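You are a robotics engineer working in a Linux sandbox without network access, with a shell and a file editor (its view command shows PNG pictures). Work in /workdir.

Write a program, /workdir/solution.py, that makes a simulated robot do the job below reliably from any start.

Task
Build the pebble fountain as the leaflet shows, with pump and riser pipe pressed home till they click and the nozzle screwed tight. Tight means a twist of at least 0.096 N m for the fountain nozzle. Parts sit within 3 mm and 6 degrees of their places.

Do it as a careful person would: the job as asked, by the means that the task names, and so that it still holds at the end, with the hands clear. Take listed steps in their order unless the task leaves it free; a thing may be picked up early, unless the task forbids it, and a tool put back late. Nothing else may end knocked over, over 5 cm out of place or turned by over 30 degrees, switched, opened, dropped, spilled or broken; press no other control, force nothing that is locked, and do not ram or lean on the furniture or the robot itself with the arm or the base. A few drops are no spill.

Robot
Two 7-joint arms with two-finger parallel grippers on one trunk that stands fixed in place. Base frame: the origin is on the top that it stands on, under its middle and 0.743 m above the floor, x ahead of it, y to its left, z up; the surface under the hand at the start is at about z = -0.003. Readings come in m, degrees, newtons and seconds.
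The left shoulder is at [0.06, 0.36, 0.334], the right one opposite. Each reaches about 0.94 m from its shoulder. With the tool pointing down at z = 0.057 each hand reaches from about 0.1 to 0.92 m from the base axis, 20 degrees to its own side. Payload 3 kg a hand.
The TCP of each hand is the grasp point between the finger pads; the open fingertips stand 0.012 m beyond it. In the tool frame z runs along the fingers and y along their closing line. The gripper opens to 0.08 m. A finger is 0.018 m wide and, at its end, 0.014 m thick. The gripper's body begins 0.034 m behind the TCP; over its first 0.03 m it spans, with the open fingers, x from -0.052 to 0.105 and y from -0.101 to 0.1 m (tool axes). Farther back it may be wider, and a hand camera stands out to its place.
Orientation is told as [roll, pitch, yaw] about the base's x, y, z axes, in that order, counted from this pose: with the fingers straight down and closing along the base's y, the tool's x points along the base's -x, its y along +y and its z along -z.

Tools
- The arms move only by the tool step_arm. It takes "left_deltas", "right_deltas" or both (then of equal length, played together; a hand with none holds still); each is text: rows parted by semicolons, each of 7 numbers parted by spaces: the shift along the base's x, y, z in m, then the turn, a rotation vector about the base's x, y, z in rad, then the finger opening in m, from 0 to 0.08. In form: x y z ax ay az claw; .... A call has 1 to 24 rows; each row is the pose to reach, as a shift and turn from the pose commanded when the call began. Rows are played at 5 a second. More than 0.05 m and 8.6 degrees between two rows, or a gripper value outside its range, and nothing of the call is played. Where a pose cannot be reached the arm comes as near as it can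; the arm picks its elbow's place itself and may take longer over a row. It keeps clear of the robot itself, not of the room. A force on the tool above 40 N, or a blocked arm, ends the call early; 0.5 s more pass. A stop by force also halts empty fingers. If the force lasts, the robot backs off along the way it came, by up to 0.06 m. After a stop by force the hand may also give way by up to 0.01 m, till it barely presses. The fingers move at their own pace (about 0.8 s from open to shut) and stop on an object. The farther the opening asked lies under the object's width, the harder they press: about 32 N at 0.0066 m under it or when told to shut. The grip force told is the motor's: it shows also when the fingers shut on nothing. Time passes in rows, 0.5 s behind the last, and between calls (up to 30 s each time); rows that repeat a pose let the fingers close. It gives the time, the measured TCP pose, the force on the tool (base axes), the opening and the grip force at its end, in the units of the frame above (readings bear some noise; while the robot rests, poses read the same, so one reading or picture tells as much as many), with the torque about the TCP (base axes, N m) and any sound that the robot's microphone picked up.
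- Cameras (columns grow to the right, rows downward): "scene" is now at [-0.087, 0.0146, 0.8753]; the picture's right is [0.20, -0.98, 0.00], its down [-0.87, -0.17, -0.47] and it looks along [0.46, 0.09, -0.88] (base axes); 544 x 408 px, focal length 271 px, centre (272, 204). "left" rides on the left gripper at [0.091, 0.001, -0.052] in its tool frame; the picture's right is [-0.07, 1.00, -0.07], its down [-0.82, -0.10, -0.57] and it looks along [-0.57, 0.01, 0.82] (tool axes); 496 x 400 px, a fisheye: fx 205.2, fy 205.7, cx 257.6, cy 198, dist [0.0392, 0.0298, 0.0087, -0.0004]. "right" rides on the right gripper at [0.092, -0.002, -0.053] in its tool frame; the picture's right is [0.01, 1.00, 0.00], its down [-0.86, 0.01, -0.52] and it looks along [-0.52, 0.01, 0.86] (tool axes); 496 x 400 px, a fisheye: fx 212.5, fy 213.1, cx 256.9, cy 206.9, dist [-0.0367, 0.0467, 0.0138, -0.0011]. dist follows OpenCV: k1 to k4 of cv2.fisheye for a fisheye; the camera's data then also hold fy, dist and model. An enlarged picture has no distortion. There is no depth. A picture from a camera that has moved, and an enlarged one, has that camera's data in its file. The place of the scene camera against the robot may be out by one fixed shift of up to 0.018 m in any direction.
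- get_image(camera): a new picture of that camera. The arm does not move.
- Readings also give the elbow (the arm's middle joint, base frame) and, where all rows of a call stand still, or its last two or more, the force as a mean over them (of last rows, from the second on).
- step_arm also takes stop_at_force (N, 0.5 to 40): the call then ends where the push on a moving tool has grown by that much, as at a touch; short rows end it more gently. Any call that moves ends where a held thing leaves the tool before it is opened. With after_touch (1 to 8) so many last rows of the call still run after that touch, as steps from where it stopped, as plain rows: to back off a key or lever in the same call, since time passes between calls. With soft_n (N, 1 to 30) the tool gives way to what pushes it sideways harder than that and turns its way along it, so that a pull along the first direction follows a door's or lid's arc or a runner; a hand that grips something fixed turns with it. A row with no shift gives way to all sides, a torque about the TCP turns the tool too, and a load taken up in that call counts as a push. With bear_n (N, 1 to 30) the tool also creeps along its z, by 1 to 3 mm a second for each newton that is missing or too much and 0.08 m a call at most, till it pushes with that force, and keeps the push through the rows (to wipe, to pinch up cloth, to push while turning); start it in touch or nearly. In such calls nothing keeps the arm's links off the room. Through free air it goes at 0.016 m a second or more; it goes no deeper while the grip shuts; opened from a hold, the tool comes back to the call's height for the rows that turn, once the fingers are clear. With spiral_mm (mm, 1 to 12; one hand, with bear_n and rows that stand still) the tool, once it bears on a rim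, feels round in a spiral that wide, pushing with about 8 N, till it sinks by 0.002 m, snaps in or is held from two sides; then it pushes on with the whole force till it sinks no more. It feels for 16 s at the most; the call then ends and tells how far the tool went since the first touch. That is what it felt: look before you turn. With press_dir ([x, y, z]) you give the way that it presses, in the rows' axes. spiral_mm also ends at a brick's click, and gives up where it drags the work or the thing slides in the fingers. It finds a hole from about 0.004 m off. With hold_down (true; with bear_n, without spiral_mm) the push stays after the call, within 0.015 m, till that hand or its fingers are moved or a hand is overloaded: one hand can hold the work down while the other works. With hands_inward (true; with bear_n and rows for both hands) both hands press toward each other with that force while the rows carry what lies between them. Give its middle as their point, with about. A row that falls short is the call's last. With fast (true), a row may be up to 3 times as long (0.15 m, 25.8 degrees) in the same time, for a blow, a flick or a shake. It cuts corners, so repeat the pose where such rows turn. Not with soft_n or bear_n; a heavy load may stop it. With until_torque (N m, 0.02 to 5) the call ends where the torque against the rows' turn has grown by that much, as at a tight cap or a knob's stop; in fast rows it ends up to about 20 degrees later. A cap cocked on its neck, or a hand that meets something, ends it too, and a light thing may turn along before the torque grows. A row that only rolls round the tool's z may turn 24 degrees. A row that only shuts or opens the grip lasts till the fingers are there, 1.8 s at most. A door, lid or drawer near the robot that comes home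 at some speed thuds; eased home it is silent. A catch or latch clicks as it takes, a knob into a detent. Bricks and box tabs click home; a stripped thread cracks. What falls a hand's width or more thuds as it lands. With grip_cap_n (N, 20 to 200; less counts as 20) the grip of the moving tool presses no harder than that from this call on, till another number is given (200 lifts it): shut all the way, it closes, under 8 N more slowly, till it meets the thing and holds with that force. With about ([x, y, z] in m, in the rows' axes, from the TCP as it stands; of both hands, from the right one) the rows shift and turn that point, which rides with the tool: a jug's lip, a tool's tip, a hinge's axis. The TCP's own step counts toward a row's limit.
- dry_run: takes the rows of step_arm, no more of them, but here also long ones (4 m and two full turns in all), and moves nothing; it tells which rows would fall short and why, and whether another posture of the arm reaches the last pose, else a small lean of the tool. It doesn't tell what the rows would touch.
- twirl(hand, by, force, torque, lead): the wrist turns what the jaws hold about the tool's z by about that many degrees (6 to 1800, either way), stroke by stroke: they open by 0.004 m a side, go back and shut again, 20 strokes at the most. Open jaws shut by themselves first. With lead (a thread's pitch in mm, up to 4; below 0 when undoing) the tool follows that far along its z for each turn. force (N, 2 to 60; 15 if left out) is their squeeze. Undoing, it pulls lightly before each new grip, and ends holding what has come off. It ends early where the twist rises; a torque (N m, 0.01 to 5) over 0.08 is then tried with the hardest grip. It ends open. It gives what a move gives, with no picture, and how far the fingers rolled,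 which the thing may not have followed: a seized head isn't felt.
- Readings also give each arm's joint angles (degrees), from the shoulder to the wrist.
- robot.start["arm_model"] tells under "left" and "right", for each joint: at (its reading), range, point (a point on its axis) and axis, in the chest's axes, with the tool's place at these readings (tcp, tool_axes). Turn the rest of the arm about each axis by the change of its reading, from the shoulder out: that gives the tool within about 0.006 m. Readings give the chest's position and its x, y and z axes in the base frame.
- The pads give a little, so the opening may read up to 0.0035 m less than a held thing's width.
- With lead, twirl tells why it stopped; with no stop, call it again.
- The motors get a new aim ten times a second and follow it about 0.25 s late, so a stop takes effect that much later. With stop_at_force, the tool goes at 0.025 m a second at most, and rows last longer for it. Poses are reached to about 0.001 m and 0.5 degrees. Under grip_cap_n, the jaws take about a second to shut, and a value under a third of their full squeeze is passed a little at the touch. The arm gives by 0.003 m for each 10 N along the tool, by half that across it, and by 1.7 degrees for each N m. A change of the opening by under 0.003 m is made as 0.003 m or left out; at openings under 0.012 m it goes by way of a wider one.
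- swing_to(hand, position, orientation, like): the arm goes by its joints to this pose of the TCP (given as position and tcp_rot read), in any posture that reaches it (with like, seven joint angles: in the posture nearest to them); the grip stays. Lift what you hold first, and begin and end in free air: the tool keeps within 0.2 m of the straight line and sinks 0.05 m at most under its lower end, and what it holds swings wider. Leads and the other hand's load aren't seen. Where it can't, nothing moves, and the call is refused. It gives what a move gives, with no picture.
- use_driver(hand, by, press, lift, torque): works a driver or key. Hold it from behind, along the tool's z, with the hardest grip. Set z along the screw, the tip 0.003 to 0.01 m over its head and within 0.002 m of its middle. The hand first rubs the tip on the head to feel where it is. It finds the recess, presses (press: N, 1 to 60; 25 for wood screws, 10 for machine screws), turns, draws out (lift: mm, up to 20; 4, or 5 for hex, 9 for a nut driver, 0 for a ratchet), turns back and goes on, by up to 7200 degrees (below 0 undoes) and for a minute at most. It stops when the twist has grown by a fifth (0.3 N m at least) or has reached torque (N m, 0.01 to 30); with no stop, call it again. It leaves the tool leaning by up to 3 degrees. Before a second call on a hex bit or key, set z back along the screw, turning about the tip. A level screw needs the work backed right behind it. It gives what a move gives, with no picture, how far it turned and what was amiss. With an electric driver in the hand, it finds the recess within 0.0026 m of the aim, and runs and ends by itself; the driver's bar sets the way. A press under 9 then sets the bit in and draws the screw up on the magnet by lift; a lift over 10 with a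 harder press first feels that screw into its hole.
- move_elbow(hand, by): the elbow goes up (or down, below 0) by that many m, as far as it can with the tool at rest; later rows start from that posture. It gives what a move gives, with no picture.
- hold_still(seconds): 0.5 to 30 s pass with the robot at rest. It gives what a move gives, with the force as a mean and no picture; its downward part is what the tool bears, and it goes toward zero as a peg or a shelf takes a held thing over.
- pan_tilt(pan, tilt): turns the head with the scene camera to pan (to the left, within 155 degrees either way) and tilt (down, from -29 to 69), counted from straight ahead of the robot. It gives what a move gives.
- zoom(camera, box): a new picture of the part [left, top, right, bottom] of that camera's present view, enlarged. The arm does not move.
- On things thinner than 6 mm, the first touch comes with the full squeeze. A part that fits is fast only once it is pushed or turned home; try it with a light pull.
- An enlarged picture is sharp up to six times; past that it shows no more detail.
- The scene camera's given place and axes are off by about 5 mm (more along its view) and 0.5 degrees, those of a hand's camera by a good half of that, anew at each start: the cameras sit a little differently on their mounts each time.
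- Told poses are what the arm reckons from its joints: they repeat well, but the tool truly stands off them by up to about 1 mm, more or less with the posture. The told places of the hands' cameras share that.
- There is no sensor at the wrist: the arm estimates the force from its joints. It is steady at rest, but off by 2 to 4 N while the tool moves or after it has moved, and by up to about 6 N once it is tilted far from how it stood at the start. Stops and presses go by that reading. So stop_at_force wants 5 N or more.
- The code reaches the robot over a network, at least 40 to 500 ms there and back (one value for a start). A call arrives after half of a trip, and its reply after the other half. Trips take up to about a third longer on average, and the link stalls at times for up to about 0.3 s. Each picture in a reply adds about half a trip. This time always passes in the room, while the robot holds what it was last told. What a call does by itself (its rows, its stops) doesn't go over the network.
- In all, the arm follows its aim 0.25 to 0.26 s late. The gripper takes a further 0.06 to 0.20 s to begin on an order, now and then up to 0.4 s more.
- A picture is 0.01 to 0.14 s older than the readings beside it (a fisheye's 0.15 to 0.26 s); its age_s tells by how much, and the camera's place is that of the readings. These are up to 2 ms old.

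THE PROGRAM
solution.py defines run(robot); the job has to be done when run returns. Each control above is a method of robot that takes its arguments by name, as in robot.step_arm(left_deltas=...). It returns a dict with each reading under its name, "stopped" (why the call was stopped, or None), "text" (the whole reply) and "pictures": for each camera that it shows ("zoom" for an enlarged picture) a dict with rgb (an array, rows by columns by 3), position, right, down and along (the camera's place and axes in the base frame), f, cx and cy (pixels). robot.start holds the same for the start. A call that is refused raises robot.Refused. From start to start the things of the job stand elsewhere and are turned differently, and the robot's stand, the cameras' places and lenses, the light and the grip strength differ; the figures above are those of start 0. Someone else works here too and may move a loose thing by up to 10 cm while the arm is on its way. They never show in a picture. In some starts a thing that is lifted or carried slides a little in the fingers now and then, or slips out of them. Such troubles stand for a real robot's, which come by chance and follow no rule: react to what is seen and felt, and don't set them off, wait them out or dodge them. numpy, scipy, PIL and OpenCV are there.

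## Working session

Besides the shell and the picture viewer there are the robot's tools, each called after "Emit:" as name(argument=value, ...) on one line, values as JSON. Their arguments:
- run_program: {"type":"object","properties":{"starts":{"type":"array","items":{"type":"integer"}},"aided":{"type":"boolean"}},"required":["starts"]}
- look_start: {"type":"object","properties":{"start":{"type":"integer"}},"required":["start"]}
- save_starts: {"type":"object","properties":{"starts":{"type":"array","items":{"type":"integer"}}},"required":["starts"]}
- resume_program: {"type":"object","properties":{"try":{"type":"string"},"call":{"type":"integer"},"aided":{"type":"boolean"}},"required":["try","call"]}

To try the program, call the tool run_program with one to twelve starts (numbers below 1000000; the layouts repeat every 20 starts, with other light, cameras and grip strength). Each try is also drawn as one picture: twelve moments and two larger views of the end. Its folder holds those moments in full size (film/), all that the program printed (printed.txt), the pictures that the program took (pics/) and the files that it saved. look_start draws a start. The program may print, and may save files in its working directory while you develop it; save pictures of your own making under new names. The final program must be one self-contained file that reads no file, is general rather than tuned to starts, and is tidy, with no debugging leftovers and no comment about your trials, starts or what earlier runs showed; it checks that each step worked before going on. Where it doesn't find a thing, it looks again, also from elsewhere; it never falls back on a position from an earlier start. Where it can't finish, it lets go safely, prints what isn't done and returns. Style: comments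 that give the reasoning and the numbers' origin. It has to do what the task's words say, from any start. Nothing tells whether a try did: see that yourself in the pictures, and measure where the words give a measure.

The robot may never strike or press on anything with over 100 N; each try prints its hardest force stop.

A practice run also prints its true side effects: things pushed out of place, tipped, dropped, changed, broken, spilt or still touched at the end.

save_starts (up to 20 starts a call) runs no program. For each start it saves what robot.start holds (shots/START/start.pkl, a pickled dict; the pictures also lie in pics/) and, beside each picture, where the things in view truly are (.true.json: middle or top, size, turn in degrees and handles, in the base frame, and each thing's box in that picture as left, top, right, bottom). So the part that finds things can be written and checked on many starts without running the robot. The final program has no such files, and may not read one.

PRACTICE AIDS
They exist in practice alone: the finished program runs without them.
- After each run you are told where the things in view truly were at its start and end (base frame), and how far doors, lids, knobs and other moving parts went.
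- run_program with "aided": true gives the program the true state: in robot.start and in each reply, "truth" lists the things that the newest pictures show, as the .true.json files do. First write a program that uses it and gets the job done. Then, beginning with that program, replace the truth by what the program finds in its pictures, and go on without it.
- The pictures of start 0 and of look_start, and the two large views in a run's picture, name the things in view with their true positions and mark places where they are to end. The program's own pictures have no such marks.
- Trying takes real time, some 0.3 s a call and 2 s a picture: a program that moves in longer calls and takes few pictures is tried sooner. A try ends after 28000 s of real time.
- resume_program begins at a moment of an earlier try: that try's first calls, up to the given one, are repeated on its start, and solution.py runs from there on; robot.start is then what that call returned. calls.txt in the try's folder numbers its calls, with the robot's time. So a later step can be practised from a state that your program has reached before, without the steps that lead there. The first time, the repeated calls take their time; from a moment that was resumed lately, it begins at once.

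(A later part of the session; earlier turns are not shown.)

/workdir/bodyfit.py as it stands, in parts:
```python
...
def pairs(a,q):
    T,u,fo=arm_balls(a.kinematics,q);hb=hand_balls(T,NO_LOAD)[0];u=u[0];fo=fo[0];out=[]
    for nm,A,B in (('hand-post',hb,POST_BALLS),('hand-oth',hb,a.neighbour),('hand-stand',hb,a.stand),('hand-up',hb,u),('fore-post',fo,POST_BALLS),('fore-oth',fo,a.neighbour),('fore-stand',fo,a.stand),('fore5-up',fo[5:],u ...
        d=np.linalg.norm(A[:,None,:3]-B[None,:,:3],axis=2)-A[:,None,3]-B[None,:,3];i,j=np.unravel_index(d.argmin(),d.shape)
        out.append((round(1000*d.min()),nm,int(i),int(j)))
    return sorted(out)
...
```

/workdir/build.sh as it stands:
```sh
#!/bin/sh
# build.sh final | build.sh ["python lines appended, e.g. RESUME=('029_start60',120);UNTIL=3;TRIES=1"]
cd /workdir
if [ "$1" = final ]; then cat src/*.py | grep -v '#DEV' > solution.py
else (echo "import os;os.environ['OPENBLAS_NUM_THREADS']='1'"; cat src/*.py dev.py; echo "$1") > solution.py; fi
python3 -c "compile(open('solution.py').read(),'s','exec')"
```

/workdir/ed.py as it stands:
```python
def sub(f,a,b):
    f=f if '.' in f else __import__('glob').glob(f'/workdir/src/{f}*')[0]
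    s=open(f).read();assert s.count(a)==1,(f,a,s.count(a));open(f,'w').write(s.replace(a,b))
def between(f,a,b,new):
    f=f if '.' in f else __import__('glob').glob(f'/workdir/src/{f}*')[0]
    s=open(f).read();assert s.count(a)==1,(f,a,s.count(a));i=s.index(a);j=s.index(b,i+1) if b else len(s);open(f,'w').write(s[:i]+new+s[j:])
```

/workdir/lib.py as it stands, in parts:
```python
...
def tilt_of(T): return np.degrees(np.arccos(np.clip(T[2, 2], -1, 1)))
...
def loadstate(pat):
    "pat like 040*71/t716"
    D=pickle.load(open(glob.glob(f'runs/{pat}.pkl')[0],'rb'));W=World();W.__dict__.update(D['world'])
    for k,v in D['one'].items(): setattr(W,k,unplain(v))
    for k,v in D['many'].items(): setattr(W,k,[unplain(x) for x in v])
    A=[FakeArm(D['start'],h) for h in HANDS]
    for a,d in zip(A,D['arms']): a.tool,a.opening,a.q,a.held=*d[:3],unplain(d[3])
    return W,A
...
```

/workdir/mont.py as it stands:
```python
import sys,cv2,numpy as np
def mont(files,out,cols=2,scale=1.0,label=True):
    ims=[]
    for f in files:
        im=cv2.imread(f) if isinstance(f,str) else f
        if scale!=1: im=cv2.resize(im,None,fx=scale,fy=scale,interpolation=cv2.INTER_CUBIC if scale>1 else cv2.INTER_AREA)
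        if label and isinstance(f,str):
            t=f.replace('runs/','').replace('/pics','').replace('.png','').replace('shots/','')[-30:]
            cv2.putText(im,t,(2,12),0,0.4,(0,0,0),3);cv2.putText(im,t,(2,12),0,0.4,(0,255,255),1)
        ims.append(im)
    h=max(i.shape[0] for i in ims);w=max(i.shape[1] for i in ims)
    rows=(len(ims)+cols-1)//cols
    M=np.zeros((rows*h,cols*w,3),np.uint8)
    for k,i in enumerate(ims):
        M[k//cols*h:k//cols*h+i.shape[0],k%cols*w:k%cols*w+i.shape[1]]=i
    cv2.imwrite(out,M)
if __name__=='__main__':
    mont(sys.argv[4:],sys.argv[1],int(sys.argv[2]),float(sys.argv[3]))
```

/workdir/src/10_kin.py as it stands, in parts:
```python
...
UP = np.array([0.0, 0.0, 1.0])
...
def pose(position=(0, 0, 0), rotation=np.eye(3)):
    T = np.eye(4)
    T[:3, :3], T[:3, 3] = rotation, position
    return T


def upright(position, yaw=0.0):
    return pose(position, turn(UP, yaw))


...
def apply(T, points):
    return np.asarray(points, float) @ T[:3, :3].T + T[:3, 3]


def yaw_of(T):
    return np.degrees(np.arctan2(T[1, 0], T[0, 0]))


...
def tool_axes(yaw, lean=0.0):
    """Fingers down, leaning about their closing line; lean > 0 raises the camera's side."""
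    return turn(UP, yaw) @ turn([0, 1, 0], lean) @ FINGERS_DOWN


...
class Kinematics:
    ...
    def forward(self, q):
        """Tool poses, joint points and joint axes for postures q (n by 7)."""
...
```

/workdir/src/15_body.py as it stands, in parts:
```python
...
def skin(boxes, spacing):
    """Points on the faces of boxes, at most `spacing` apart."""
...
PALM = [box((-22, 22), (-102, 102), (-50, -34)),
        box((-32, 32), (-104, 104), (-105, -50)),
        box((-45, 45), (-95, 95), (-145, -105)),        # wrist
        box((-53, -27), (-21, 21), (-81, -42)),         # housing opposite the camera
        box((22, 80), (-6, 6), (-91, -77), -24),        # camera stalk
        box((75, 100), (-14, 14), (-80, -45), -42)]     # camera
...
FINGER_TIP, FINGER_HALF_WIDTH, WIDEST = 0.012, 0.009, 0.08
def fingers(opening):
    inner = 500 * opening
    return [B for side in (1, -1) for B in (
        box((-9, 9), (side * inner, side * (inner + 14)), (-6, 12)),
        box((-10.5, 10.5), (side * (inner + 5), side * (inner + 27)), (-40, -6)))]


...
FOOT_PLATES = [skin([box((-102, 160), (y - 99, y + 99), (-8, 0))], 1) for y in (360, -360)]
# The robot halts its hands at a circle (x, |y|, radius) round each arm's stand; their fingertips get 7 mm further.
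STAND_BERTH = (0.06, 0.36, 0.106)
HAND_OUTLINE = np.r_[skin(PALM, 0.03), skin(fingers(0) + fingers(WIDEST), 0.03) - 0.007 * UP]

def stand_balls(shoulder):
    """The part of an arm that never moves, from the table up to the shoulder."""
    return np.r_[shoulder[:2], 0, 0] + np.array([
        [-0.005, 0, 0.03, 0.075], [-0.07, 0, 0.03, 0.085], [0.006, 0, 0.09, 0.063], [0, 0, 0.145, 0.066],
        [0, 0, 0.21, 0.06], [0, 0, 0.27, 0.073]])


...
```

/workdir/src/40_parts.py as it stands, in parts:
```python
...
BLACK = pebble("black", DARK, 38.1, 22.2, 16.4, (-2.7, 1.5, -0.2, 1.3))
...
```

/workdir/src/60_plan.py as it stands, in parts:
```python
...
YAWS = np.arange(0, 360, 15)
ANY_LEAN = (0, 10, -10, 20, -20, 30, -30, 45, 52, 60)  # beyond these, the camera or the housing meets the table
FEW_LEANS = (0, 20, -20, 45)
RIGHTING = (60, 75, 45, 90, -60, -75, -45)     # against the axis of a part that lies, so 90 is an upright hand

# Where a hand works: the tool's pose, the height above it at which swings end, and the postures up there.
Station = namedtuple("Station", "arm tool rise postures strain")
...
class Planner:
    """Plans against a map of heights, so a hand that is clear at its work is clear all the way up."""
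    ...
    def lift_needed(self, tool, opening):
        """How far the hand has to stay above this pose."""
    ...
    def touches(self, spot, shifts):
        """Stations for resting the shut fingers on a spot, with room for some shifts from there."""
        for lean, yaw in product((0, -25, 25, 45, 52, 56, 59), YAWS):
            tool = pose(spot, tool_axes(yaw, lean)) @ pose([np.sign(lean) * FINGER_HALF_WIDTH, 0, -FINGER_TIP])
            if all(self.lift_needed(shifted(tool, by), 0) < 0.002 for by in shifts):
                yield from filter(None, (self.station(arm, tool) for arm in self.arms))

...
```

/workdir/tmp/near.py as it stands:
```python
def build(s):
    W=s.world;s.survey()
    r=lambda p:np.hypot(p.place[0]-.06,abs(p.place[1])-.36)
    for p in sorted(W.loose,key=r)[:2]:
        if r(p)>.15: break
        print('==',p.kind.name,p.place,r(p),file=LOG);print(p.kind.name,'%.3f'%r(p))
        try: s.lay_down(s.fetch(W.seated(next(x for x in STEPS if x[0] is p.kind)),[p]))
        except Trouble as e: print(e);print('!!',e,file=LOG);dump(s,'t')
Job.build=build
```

Emit:
run_program(starts=[131,102,104,110])

```text
start 131: the program ran to its end; ended at 281 s after 162 calls; force stops 0; side effects: none; picture: runs/048_start131/film.png
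truly, at the start (base frame, m): fountain basin middle [0.314, 0.058, 0.024], turned -92.0 degrees; filter cartridge middle [0.45, -0.109, 0.009], turned 92.0 degrees; filter cartridge middle [0.187, -0.029, 0.009], turned -93.0 degrees; fountain deck middle [0.281, 0.336, 0.002], turned -89.0 degrees; candle cup middle [0.172, -0.26, -0.001], turned 153.0 degrees; tea light middle [0.461, 0.192, 0.0], turned -29.0 degrees; candle cup middle [0.474, -0.259, -0.001], turned 142.0 degrees; tea light middle [0.442, -0.339, 0.0], turned 160.0 degrees; grey pebble middle [0.328, -0.257, 0.001], turned -84.0 degrees; spacer ring middle [0.571, 0.408, -0.002], turned -141.0 degrees; red pebble middle [0.199, -0.145, 0.001], turned -92.0 degrees; spacer ring middle [0.517, 0.153, -0.002], turned -147.0 degrees; white pebble middle [0.362, -0.161, 0.001], turned -92.0 degrees; black pebble middle [0.226, -0.428, 0.001], turned 147.0 degrees; spacer ring middle [0.638, 0.145, -0.002], turned -122.0 degrees; yellow pebble middle [0.08, -0.186, 0.0], turned -105.0 degrees
truly, at the end (base frame, m): fountain basin middle [0.314, 0.058, 0.024], turned -92.0 degrees; filter cartridge middle [0.45, -0.109, 0.009], turned 92.0 degrees; filter cartridge middle [0.187, -0.029, 0.009], turned -93.0 degrees; fountain deck middle [0.281, 0.336, 0.002], turned -89.0 degrees; candle cup middle [0.172, -0.26, -0.001], turned 153.0 degrees; tea light middle [0.461, 0.192, 0.0], turned -29.0 degrees; candle cup middle [0.474, -0.259, -0.001], turned 142.0 degrees; tea light middle [0.442, -0.339, 0.0], turned 160.0 degrees; grey pebble middle [0.328, -0.257, 0.001], turned -84.0 degrees; spacer ring middle [0.571, 0.408, -0.002], turned -141.0 degrees; red pebble middle [0.199, -0.145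, 0.001], turned -92.0 degrees; white pebble middle [0.362, -0.161, 0.001], turned -92.0 degrees; spacer ring middle [0.076, 0.241, -0.002], turned 141.0 degrees; black pebble middle [0.226, -0.428, 0.001], turned 147.0 degrees; spacer ring middle [0.638, 0.145, -0.002], turned -122.0 degrees; yellow pebble middle [0.08, -0.186, 0.0], turned -105.0 degrees
ring 0.119
the right hand fell short: out of reach
Not done: pump, filter, filter, pipe, deck, grey pebble, ring, red pebble, ring, white pebble, ring, black pebble, ring, yellow pebble, nozzle, cup, cup, tea light, tea light
steps 0 calls 162 real 212 cpu 51 MB 382

start 102: the program ran to its end; ended at 315 s after 184 calls; force stops 0; side effects: none; picture: runs/048_start102/film.png
truly, at the start (base frame, m): fountain basin middle [0.367, -0.01, 0.024], turned -91.0 degrees; filter cartridge middle [0.111, 0.184, 0.01], turned 76.0 degrees; filter cartridge middle [0.185, -0.439, 0.01], turned 149.0 degrees; fountain deck middle [0.235, 0.338, 0.003], turned -102.0 degrees; candle cup middle [0.525, -0.012, -0.001], turned -158.0 degrees; tea light middle [0.488, -0.104, 0.001], turned -155.0 degrees; candle cup middle [0.176, -0.298, -0.001], turned -75.0 degrees; tea light middle [0.552, -0.313, 0.001], turned -140.0 degrees; grey pebble middle [0.413, -0.482, 0.002], turned 54.0 degrees; spacer ring middle [0.462, 0.237, 0.009], turned 5.0 degrees; red pebble middle [0.301, -0.227, 0.002], turned 93.0 degrees; spacer ring middle [0.547, 0.209, -0.001], turned 115.0 degrees; white pebble middle [0.437, -0.295, 0.001], turned -123.0 degrees; spacer ring middle [0.481, 0.105, -0.001], turned 130.0 degrees; black pebble middle [0.187, -0.025, 0.001], turned -109.0 degrees; spacer ring middle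 [0.569, 0.086, -0.001], turned 100.0 degrees
truly, at the end (base frame, m): fountain basin middle [0.367, -0.01, 0.024], turned -91.0 degrees; filter cartridge middle [0.111, 0.184, 0.01], turned 76.0 degrees; filter cartridge middle [0.659, 0.159, 0.01], turned 0.0 degrees; fountain deck middle [0.235, 0.338, 0.003], turned -102.0 degrees; candle cup middle [0.525, -0.012, -0.001], turned -158.0 degrees; tea light middle [0.488, -0.104, 0.001], turned -155.0 degrees; candle cup middle [0.61, 0.32, -0.001], turned 164.0 degrees; tea light middle [0.552, -0.313, 0.001], turned -140.0 degrees; grey pebble middle [0.413, -0.482, 0.002], turned 54.0 degrees; spacer ring middle [0.462, 0.237, 0.009], turned 5.0 degrees; red pebble middle [0.301, -0.227, 0.002], turned 93.0 degrees; spacer ring middle [0.547, 0.209, -0.001], turned 115.0 degrees; white pebble middle [0.437, -0.295, 0.001], turned -123.0 degrees; spacer ring middle [0.481, 0.105, -0.001], turned 130.0 degrees; black pebble middle [0.187, -0.025, 0.001], turned -109.0 degrees; spacer ring middle [0.569, 0.086, -0.001], turned 100.0 degrees
cup 0.132
filter 0.146
Not done: pump, filter, filter, pipe, deck, grey pebble, ring, red pebble, ring, white pebble, ring, black pebble, ring, yellow pebble, nozzle, cup, cup, tea light, tea light
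steps 0 calls 184 real 267 cpu 59 MB 379

start 104: the program ran to its end; ended at 179 s after 96 calls; force stops 0; side effects: none; picture: runs/048_start104/film.png
truly, at the start (base frame, m): fountain basin middle [0.227, 0.113, 0.025], turned 5.0 degrees; filter cartridge middle [0.021, 0.199, 0.01], turned 131.0 degrees; filter cartridge middle [0.093, -0.111, 0.01], turned 179.0 degrees; fountain deck middle [0.21, 0.339, 0.004], turned -77.0 degrees; candle cup middle [0.46, -0.204, 0.0], turned -47.0 degrees; tea light middle [0.25, -0.037, 0.002], turned -12.0 degrees; candle cup middle [0.41, -0.281, 0.0], turned 4.0 degrees; tea light middle [0.43, 0.034, 0.002], turned -91.0 degrees; grey pebble middle [0.297, -0.156, 0.003], turned -87.0 degrees; spacer ring middle [0.317, 0.509, 0.0], turned 162.0 degrees; red pebble middle [0.45, -0.113, 0.003], turned 151.0 degrees; spacer ring middle [0.344, 0.434, 0.009], turned -46.0 degrees; white pebble middle [0.307, -0.273, 0.002], turned -51.0 degrees; spacer ring middle [0.459, 0.278, 0.0], turned -49.0 degrees; black pebble middle [0.122, -0.237, 0.002], turned 14.0 degrees; spacer ring middle [0.513, 0.427, 0.0], turned -62.0 degrees
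truly, at the end (base frame, m): fountain basin middle [0.227, 0.113, 0.025], turned 5.0 degrees; filter cartridge middle [0.021, 0.199, 0.01], turned 131.0 degrees; filter cartridge middle [0.093, -0.111, 0.01], turned 179.0 degrees; fountain deck middle [0.21, 0.339, 0.004], turned -77.0 degrees; candle cup middle [0.46, -0.204, 0.0], turned -47.0 degrees; tea light middle [0.25, -0.037, 0.002], turned -12.0 degrees; candle cup middle [0.41, -0.281, 0.0], turned 4.0 degrees; tea light middle [0.43, 0.034, 0.002], turned -91.0 degrees; grey pebble middle [0.297, -0.156, 0.003], turned -87.0 degrees; red pebble middle [0.45, -0.113, 0.003], turned 151.0 degrees; spacer ring middle [0.344, 0.434, 0.009], turned -46.0 degrees; white pebble middle [0.307, -0.273, 0.002], turned -51.0 degrees; spacer ring middle [0.459, 0.278, 0.0], turned -49.0 degrees; black pebble middle [0.122, -0.237, 0.002], turned 14.0 degrees; spacer ring middle [0.513, 0.427, 0.0], turned -62.0 degrees; yellow pebble middle [0.014, -0.155, 0.002], turned -79.0 degrees
black pebble 0.138
no black pebble can be reached
Not done: pump, filter, filter, pipe, deck, grey pebble, ring, red pebble, ring, white pebble, ring, black pebble, ring, yellow pebble, nozzle, cup, cup, tea light, tea light
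steps 0 calls 96 real 169 cpu 47 MB 388

start 110: the program ran to its end; ended at 172 s after 95 calls; force stops 0; side effects: none; picture: runs/048_start110/film.png
truly, at the start (base frame, m): fountain basin middle [0.336, 0.132, 0.03], turned -81.0 degrees; filter cartridge middle [0.123, 0.173, 0.016], turned 19.0 degrees; filter cartridge middle [0.16, 0.128, 0.016], turned -107.0 degrees; fountain deck middle [0.225, 0.415, 0.009], turned 100.0 degrees; candle cup middle [0.215, 0.013, 0.006], turned 102.0 degrees; tea light middle [0.367, -0.055, 0.007], turned -116.0 degrees; candle cup middle [0.202, -0.366, 0.006], turned -124.0 degrees; tea light middle [0.42, -0.127, 0.007], turned -107.0 degrees; grey pebble middle [0.279, -0.126, 0.008], turned -67.0 degrees; spacer ring middle [0.522, 0.305, 0.005], turned -61.0 degrees; red pebble middle [0.521, -0.16, 0.008], turned 25.0 degrees; spacer ring middle [0.538, 0.466, 0.005], turned -64.0 degrees; white pebble middle [0.502, 0.106, 0.008], turned 152.0 degrees; spacer ring middle [0.526, 0.248, 0.005], turned -88.0 degrees; black pebble middle [0.369, -0.221, 0.008], turned 16.0 degrees; spacer ring middle [0.47, 0.268, 0.005], turned 87.0 degrees
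truly, at the end (base frame, m): fountain basin middle [0.336, 0.132, 0.03], turned -81.0 degrees; filter cartridge middle [0.123, 0.173, 0.016], turned 19.0 degrees; filter cartridge middle [0.16, 0.128, 0.016], turned -107.0 degrees; fountain deck middle [0.225, 0.415, 0.009], turned 100.0 degrees; candle cup middle [0.215, 0.013, 0.006], turned 102.0 degrees; tea light middle [0.367, -0.055, 0.007], turned -116.0 degrees; candle cup middle [0.271, -0.4, 0.006], turned -125.0 degrees; tea light middle [0.42, -0.127, 0.007], turned -107.0 degrees; grey pebble middle [0.279, -0.126, 0.008], turned -67.0 degrees; red pebble middle [0.521, -0.16, 0.008], turned 25.0 degrees; white pebble middle [0.502, 0.106, 0.008], turned 152.0 degrees; spacer ring middle [0.526, 0.248, 0.005], turned -88.0 degrees; black pebble middle [0.369, -0.221, 0.008], turned 16.0 degrees; yellow pebble middle [0.463, -0.039, 0.007], turned 39.0 degrees; fountain pump middle [0.084, -0.087, 0.019], turned 80.0 degrees; riser pipe middle [0.377, 0.536, 0.093], turned 95.0 degrees
cup 0.142
the fingers did not close on the cup
Not done: pump, filter, filter, pipe, deck, grey pebble, ring, red pebble, ring, white pebble, ring, black pebble, ring, yellow pebble, nozzle, cup, cup, tea light, tea light
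steps 0 calls 95 real 160 cpu 42 MB 381
```

```bash
cd /workdir; for s in 131 110; do sed -n '/^==/,/^!!/p' runs/048_start$s/log.txt | grep -v "swing_to" | grep -E "drag|fit|in plan|!!|take" | cut -c1-190 | head -32; echo; done; ls runs/048_start104/*.pkl | tail -2
```

```text
  in plan 31.5 drag right lean 59 [ 0.08  0.24 -0.01] [ 0.06  0.21 -0.01] 10s
!! the right hand fell short: out of reach

  fit 00_009_examine0 pump sup 0.86/0.55 mv [0.3 0.4 0.2] at [ 202.3 -366.3   -0.5] -0.0 sc 0.965
88 155 move<take<take l [ 204.4 -364.6  108.7] F [1.9, -1.2, -0.4] w 0.0512  
89 158 move<take<take l [ 204.6 -365.    38.3] F [1.8, -1.3, -1.2] w 0.0512  
90 160 take<take<fetch l [ 205.1 -365.3   18.4] F [2.2, -0.3, -0.3] w 0.0512  
91 162 jaws<take<take<fetch l [ 205.2 -365.3   18.5] F [2.2, -0.3, -0.4] w 0.0  
92 165 jaws<take<take<fetch l [ 205.2 -365.3   18.5] F [2.2, -0.3, -0.4] w 0.0505  
!! the fingers did not close on the cup

runs/048_start104/f00_009_examine0.pkl
runs/048_start104/t94.pkl
```

```bash
cd /workdir; sed -n '/^==/,/^!!/p' runs/048_start131/log.txt | sed 's/  */ /g; s/, /,/g' | cut -c1-210 | head -22;  cat > tmp/a.py <<'E'
from lib import *
W,A=loadstate('048*104/t94');p=[p for p in W.loose if p.kind is BLACK][0];pl=Planner(W,A,p);print(p.place*1000,p.quality)
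print([(s.arm.hand,round(180-tilt_of(s.tool)),round(s.strain)) for s in pl.touches(p.summit,[0*UP])])
for lean,yaw in product((45,52,56,59),YAWS):
    tool = pose(p.summit, tool_axes(yaw, lean)) @ pose([np.sign(lean) * FINGER_HALF_WIDTH, 0, -FINGER_TIP])
    x,y,_=apply(tool,HAND_OUTLINE).T;b=np.hypot(x-.06,abs(y)-.36).min()
    if b<.106: continue
    print(lean,yaw,'berth %.0f lift %.1f'%(1000*b,1000*pl.lift_needed(tool,0)),end='; ')
E
./py tmp/a.py
```

```text
== ring [ 0.08 0.24 -0.01] 0.11909297237810924
 in plan 31.5 drag right lean 59 [ 0.08 0.24 -0.01] [ 0.06 0.21 -0.01] 10s
84 151 swing_to<travel<park<visit<fetch l [358.5 569. 481.7] F [1.3,-1.4,-1.7] w 0.0799 
85 153 swing_to<travel<visit<fetch r [519.3 -30.5 339.9] F [-1.9,0.5,1.7] w 0.0799 
86 swing_to REFUSED it found no way there; nothing moved right [[1.9,-1.8,22.7,127.0,62.1,56.2,7.1]] [49.8,31.2,34.5,124.2,124.4,26.9,14.8]
87 155 swing_to<travel<visit<fetch r [355.5 180.6 237.5] F [-1.9,0.5,2.5] w 0.0799 
88 swing_to REFUSED it found no way there; nothing moved right [[27.5,14.8,26.9,125.7,93.1,41.3,10.9]] [49.8,31.2,34.5,124.2,124.4,26.9,14.8]
89 157 swing_to<travel<visit r [227.3 232.4 173.4] F [-0.9,1.3,1.0] w 0.0799 
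90 swing_to REFUSED it found no way there; nothing moved right [[38.1,23.1,31.3,125.0,108.8,33.8,12.8]] [49.8,31.2,34.5,124.2,124.4,26.9,14.8]
91 160 move r [ 87.6 237.3 110.9] F [-1.3,0.7,0.5] w 0.0799 {'right hand out of reach,approached as far as the arm can': "row 7 (row 7: the arm would meet the robot's body; short by 0.009 m and 1.0 degrees)"}
92 161 move r [ 86.7 237.1 110.8] F [-1.2,1.0,0.3] w 0.0799 {'right hand out of reach,approached as far as the arm can': "row 1 (row 1: the arm would meet the robot's body; short by 0.008 m and 1.0 degrees)"}
93 163 withdraw<travel<visit r [ 85.7 237.5 164.7] F [-1.0,-0.9,1.5] w 0.0799 {'right hand out of reach,approached as far as the arm can': 'row 3 (row 3: the arm would meet the other arm; short by 0.006 m and 0
94 swing_to REFUSED it found no way there; nothing moved right [[44.7,23.5,40.2,126.9,118.9,25.0,23.7]] [49.8,31.2,34.5,124.2,124.4,26.9,14.8]
95 164 move<travel r [ 84.6 237.7 151.7] F [-0.6,0.9,1.9] w 0.0799 {'right hand out of reach,approached as far as the arm can': "row 1 (row 1: the arm would meet the robot's body; short by 0.006 m and 0.0 degre
96 165 move<travel r [ 84.4 237.7 151.1] F [-0.7,1.0,1.6] w 0.0799 {'right hand out of reach,approached as far as the arm can': "row 1 (row 1: the arm would meet the robot's body; short by 0.022 m and 0.0 degre
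97 166 withdraw<travel<visit r [ 84.5 237.2 163.4] F [-0.9,1.3,2.4] w 0.0799 {'right hand out of reach,approached as far as the arm can': 'row 1 (row 1: the arm would meet the other arm; short by 0.008 m and 0.
98 167 swing_to<travel<visit<fetch r [ 85.6 237.6 164.5] F [-1.1,1.0,2.2] w 0.0799 
99 170 swing_to<travel<visit<fetch r [512.1 -35.3 357.3] F [-2.5,0.2,1.4] w 0.0799 
100 174 swing_to<travel<visit<fetch r [ 359.5 -568.5 481.4] F [-0.2,0.2,0.7] w 0.0799 
101 176 swing_to<travel<visit<fetch r [ 307. -591.5 406. ] F [0.5,1.4,1.4] w 0.0799 
102 178 swing_to<travel<visit<fetch r [ 254.9 -656.6 413.8] F [1.1,1.3,1.2] w 0.0799 
103 180 swing_to<travel<visit<fetch r [491.2 -58.6 273.7] F [-0.3,1.2,2.4] w 0.0799 
[ 123.09 -236.32   -6.63] 1.0
[('left', 45, 11), ('right', 45, 16), ('left', 45, 8), ('right', 45, 11), ('left', 45, 11), ('right', 45, 15), ('left', 45, 14), ('right', 52, 5)]
45 30 berth 107 lift 3.6; 45 45 berth 107 lift 0.0; 45 60 berth 110 lift 0.0; 45 75 berth 108 lift 0.0; 45 90 berth 107 lift 0.0; 52 30 berth 113 lift 12.8; 52 45 berth 120 lift 8.0; 52 60 berth 123 lift 12.8; 52 75 berth 121 lift 8.0; 52 90 berth 118 lift 0.0; 56 30 berth 114 lift 18.1; 56 45 berth 127 lift 14.7; 56 60 berth 130 lift 18.1; 56 75 berth 128 lift 13.7; 56 90 berth 120 lift 4.5; 56 105 berth 106 lift 10.3; 59 30 berth 115 lift 22.1; 59 45 berth 129 lift 19.7; 59 60 berth 136 lift 22.1; 59 75 berth 133 lift 18.0; 59 90 berth 121 lift 9.9; 59 105 berth 107 lift 13.7; 
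```

```bash
cd /workdir; cat > tmp/a.py <<'E'
from stand import *
W,A=loadstate('048*131/t*');a=A[1]
def berth(T,parts):
    out=[]
    for B in parts:
        P=skin(B,.004);X=apply(T,P);d=np.hypot(np.hypot(X[:,0]-.06,abs(X[:,1])-.36),0)+9*(X[:,2]>.155);out.append((round(1000*d.min()),(1000*P[d.argmin()]).round().astype(int).tolist()))
    return out
G=lambda w:(fingers(w),PALM[:1],PALM[1:2],PALM[2:3],PALM[3:4],PALM[5:])
T=a.kinematics.forward([44.7,23.5,40.2,126.9,118.9,25.0,23.7])[0][0];T[:3,3]=[.0867,.2371,.1108];print(yaw_of(T),180-tilt_of(T),berth(T,G(.08)))
R=[]
for a,q,w,why in S:
    P=pairs(a,q)[0]
    if why=='body' and P[1] in('hand-oth','hand-stand') and P[3]<=5:
        T=a.kinematics.forward(q)[0][0];b=berth(T,G(w));R.append((min(b),int(np.argmin([x[0] for x in b])),round(w,2),round(180-tilt_of(T))))
for k in range(6): print(k,sorted(r[0][0] for r in R if r[1]==k))
print([r for r in R if r[0][0]>103])
E
./py tmp/a.py | cut -c1-900
```

```text
121.43452676644641 59.1944839405501 [(105, [9, 40, 12]), (138, [22, 38, -34]), (152, [20, 40, -50]), (217, [-14, 40, -105]), (171, [-27, 21, -42]), (9114, [85, 14, -41])]
0 [93, 104, 105, 105, 105, 105, 105, 105, 106]
1 [94, 94, 95, 95, 100, 100, 100, 104, 107]
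2 [76, 78, 78, 79, 79, 82, 83, 84, 86, 86, 86, 87, 88, 90, 90, 90, 90, 90, 90, 90, 91, 91, 91, 91, 91, 91, 91, 91, 91, 91, 91, 91, 91, 91, 91, 92, 92, 92, 92, 92, 92, 92, 92, 93, 93, 93, 93, 93, 93, 93, 93, 93, 93, 94, 94, 94, 95, 95, 95, 95, 96, 96, 96, 96, 96, 96, 96, 96, 97, 97, 97, 97, 97, 97, 98, 98, 98, 98, 98, 98, 98, 99, 99, 99, 99, 99, 100, 100, 100, 100, 100, 100, 100, 100, 100, 100, 101, 101, 101, 101, 101, 101, 101, 103, 103, 104, 104, 104, 105, 108]
3 [71, 72, 74, 75, 76, 82, 82, 83, 83, 85, 85, 85, 86, 86, 87, 88, 89, 89, 90, 93, 94, 94, 98, 101, 112, 122]
4 [93, 93, 94, 94, 96, 98, 99, 99, 100, 100, 100, 101, 101, 101, 101, 101, 102, 102, 103, 103, 103, 103, 104]
5 [83, 86, 90, 91, 91, 92, 92, 96, 97, 98, 98, 99, 99, 100, 100, 100, 100, 101, 101, 101, 101, 101, 102, 102, 102, 102, 102, 102, 102, 103, 103, 103, 103, 103, 103, 103, 104, 104, 104, 104, 104, 104, 104, 104, 104, 104, 105, 105, 105, 105, 105, 106, 106, 106, 106]
[((122, [-45, -95, -105]), 3, 0.03, 10), ((104, [8, 104, -105]), 2, 0.03, 0), ((104, [108, 14, -67]), 5, 0.03, 30), ((104, [108, -14, -67]), 5, 0.03, 10), ((106, [85, 14, -41]), 5, 0.03, 45), ((104, [108, 14, -67]), 5, 0.03, 0), ((105, [9, 29, 12]), 0, 0.03, 45), ((104, [-53, -21, -81]), 4, 0.03, 0), ((105, [9, -54, 12]), 0, 0.08, 45), ((105, [85, 14, -41]), 5, 0.08, 45), ((105, [9, -29, 12]), 0, 0.03, 45), ((105, [9, -40, 12]), 0, 0.08, 45), ((104, [108, -14, -67]), 5, 0.03, 0), ((104, [108, -14, -67]), 5, 0.03, 0), ((107, [22, -102, -34]), 1, 0.08, 45), ((108, [24, -104, -62]), 2, 0.08, 45), ((104, [108, -14, -67]), 5, 0.08, 0), ((104, [108, -14, -67]), 5, 0.03, 0), ((104, [108, 14, -67]), 5, 0.03, 30), ((105, [108, -14, -67]), 5, 0.03, 10), ((104, [9, -29, 12]), 0, 0.03, 45), ((104, [8, 104, -105]), 2, 0.03, 0), ((105, [108, 6, -67]),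 5, 0.03, 20), ((112, [-53, 21, -42]), 3, 0.03, 0),
```

```bash
cd /workdir; cat > tmp/e.py <<'E'
from ed import *
between('15','# The robot halts its hands at a circle','\n\ndef stand_balls','''# The robot halts its hands 1.5 mm inside this circle (x, |y|, radius) round each arm's stand.
STAND_BERTH = (0.06, 0.36, 0.1065)
HAND_OUTLINE = skin(PALM + fingers(0) + fingers(WIDEST), 0.03)
''')
sub('60','''        for lean, yaw in product((0, -25, 25, 45, 52, 56, 59), YAWS):
            tool = pose(spot, tool_axes(yaw, lean)) @ pose([np.sign(lean) * FINGER_HALF_WIDTH, 0, -FINGER_TIP])
''','''        for (lean, back), yaw in product(TOUCHES, YAWS):
            lowest_edge = upright(spot, yaw) @ pose([back, 0, 0], tool_axes(0, lean))
            tool = lowest_edge @ pose([np.sign(lean) * FINGER_HALF_WIDTH, 0, -FINGER_TIP])
''')
sub('60','''FEW_LEANS = (0, 20, -20, 45)
''','''FEW_LEANS = (0, 20, -20, 45)
# Ways to rest the fingers on a spot: their lean, and how far (m) they stay back from it.
TOUCHES = ((0, 0), (-25, 0), (25, 0), (45, 0), (52, 0), (56, 0.002), (59, 0.006))
''')
E
./py tmp/e.py; sed -n 56,66p src/15_body.py; ./build.sh "$(cat tmp/near.py)"
```

```text
FOOT_PLATES = [skin([box((-102, 160), (y - 99, y + 99), (-8, 0))], 1) for y in (360, -360)]
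# The robot halts its hands 1.5 mm inside this circle (x, |y|, radius) round each arm's stand.
STAND_BERTH = (0.06, 0.36, 0.1065)
HAND_OUTLINE = skin(PALM + fingers(0) + fingers(WIDEST), 0.03)


def stand_balls(shoulder):
    """The part of an arm that never moves, from the table up to the shoulder."""
    return np.r_[shoulder[:2], 0, 0] + np.array([
        [-0.005, 0, 0.03, 0.075], [-0.07, 0, 0.03, 0.085], [0.006, 0, 0.09, 0.063], [0, 0, 0.145, 0.066],
        [0, 0, 0.21, 0.06], [0, 0, 0.27, 0.073]])
```

Emit:
run_program(starts=[131,151])

```text
start 131: the program ran to its end; ended at 299 s after 153 calls; force stops 0; side effects: none; picture: runs/049_start131/film.png
truly, at the start (base frame, m): fountain basin middle [0.314, 0.058, 0.024], turned -92.0 degrees; filter cartridge middle [0.45, -0.109, 0.009], turned 92.0 degrees; filter cartridge middle [0.187, -0.029, 0.009], turned -93.0 degrees; fountain deck middle [0.281, 0.336, 0.002], turned -89.0 degrees; candle cup middle [0.172, -0.26, -0.001], turned 153.0 degrees; tea light middle [0.461, 0.192, 0.0], turned -29.0 degrees; candle cup middle [0.474, -0.259, -0.001], turned 142.0 degrees; tea light middle [0.442, -0.339, 0.0], turned 160.0 degrees; grey pebble middle [0.328, -0.257, 0.001], turned -84.0 degrees; spacer ring middle [0.571, 0.408, -0.002], turned -141.0 degrees; red pebble middle [0.199, -0.145, 0.001], turned -92.0 degrees; spacer ring middle [0.517, 0.153, -0.002], turned -147.0 degrees; white pebble middle [0.362, -0.161, 0.001], turned -92.0 degrees; black pebble middle [0.226, -0.428, 0.001], turned 147.0 degrees; spacer ring middle [0.638, 0.145, -0.002], turned -122.0 degrees; yellow pebble middle [0.08, -0.186, 0.0], turned -105.0 degrees
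truly, at the end (base frame, m): fountain basin middle [0.314, 0.058, 0.024], turned -92.0 degrees; filter cartridge middle [0.45, -0.109, 0.009], turned 92.0 degrees; filter cartridge middle [0.187, -0.029, 0.009], turned -93.0 degrees; fountain deck middle [0.281, 0.336, 0.002], turned -89.0 degrees; candle cup middle [0.62, 0.269, -0.001], turned 33.0 degrees; tea light middle [0.461, 0.192, 0.0], turned -29.0 degrees; candle cup middle [0.474, -0.259, -0.001], turned 142.0 degrees; tea light middle [0.442, -0.339, 0.0], turned 160.0 degrees; grey pebble middle [0.328, -0.257, 0.001], turned -84.0 degrees; red pebble middle [0.199, -0.145, 0.001], turned -92.0 degrees; white pebble middle [0.362, -0.161, 0.001], turned -92.0 degrees; spacer ring middle [0.36, -0.419, -0.002], turned -125.0 degrees; black pebble middle [0.226, -0.428, 0.001], turned 147.0 degrees; spacer ring middle [0.638, 0.145, -0.002], turned -122.0 degrees; yellow pebble middle [0.08, -0.186, 0.0], turned -105.0 degrees; fountain pump middle [0.473, -0.184, 0.012], turned 179.0 degrees
ring 0.119
cup 0.147
Not done: pump, filter, filter, pipe, deck, grey pebble, ring, red pebble, ring, white pebble, ring, black pebble, ring, yellow pebble, nozzle, cup, cup, tea light, tea light
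steps 0 calls 153 real 213 cpu 61 MB 383

start 151: the program ran to its end; ended at 307 s after 160 calls; force stops 0; side effects: none; picture: runs/049_start151/film.png
truly, at the start (base frame, m): fountain basin middle [0.314, 0.058, 0.024], turned -92.0 degrees; filter cartridge middle [0.45, -0.109, 0.009], turned 92.0 degrees; filter cartridge middle [0.187, -0.029, 0.009], turned -93.0 degrees; fountain deck middle [0.281, 0.336, 0.002], turned -89.0 degrees; candle cup middle [0.172, -0.26, -0.001], turned 153.0 degrees; tea light middle [0.461, 0.192, 0.0], turned -29.0 degrees; candle cup middle [0.474, -0.259, -0.001], turned 142.0 degrees; tea light middle [0.442, -0.339, 0.0], turned 160.0 degrees; grey pebble middle [0.328, -0.257, 0.001], turned -84.0 degrees; spacer ring middle [0.571, 0.408, -0.002], turned -141.0 degrees; red pebble middle [0.199, -0.145, 0.001], turned -92.0 degrees; spacer ring middle [0.517, 0.153, -0.002], turned -147.0 degrees; white pebble middle [0.362, -0.161, 0.001], turned -92.0 degrees; spacer ring middle [0.076, 0.241, -0.002], turned 141.0 degrees; black pebble middle [0.226, -0.428, 0.001], turned 147.0 degrees; spacer ring middle [0.638, 0.145, -0.002], turned -122.0 degrees
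truly, at the end (base frame, m): fountain basin middle [0.314, 0.058, 0.024], turned -92.0 degrees; filter cartridge middle [0.45, -0.109, 0.009], turned 92.0 degrees; filter cartridge middle [0.187, -0.029, 0.009], turned -93.0 degrees; fountain deck middle [0.281, 0.336, 0.002], turned -89.0 degrees; candle cup middle [0.62, 0.269, -0.001], turned 36.0 degrees; tea light middle [0.461, 0.192, 0.0], turned -29.0 degrees; candle cup middle [0.474, -0.259, -0.001], turned 142.0 degrees; tea light middle [0.442, -0.339, 0.0], turned 160.0 degrees; grey pebble middle [0.328, -0.257, 0.001], turned -84.0 degrees; red pebble middle [0.199, -0.145, 0.001], turned -92.0 degrees; spacer ring middle [0.517, 0.153, -0.002], turned -147.0 degrees; white pebble middle [0.362, -0.161, 0.001], turned -92.0 degrees; spacer ring middle [0.36, -0.43, -0.002], turned -159.0 degrees; black pebble middle [0.226, -0.428, 0.001], turned 147.0 degrees; spacer ring middle [0.638, 0.145, -0.002], turned -122.0 degrees; yellow pebble middle [0.08, -0.186, 0.0], turned -105.0 degrees
ring 0.118
cup 0.149
Not done: pump, filter, filter, pipe, deck, grey pebble, ring, red pebble, ring, white pebble, ring, black pebble, ring, yellow pebble, nozzle, cup, cup, tea light, tea light
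steps 0 calls 160 real 218 cpu 61 MB 387
```

```bash
cd /workdir; ./build.sh; cat > chk.py <<'E'
import sys,glob,re
for d in sorted(glob.glob('runs/%s*'%sys.argv[1])):
    L=open(d+'/log.txt').read().split('\n');s=None;out=[]
    for l in L:
        if l.startswith('== step'): s=l.split()[2]
        if l.startswith('!!'): out.append('%s:%s'%(s,l[3:60]))
    print(d[5:],' | '.join(out))
E
```

```text
(no output)
```

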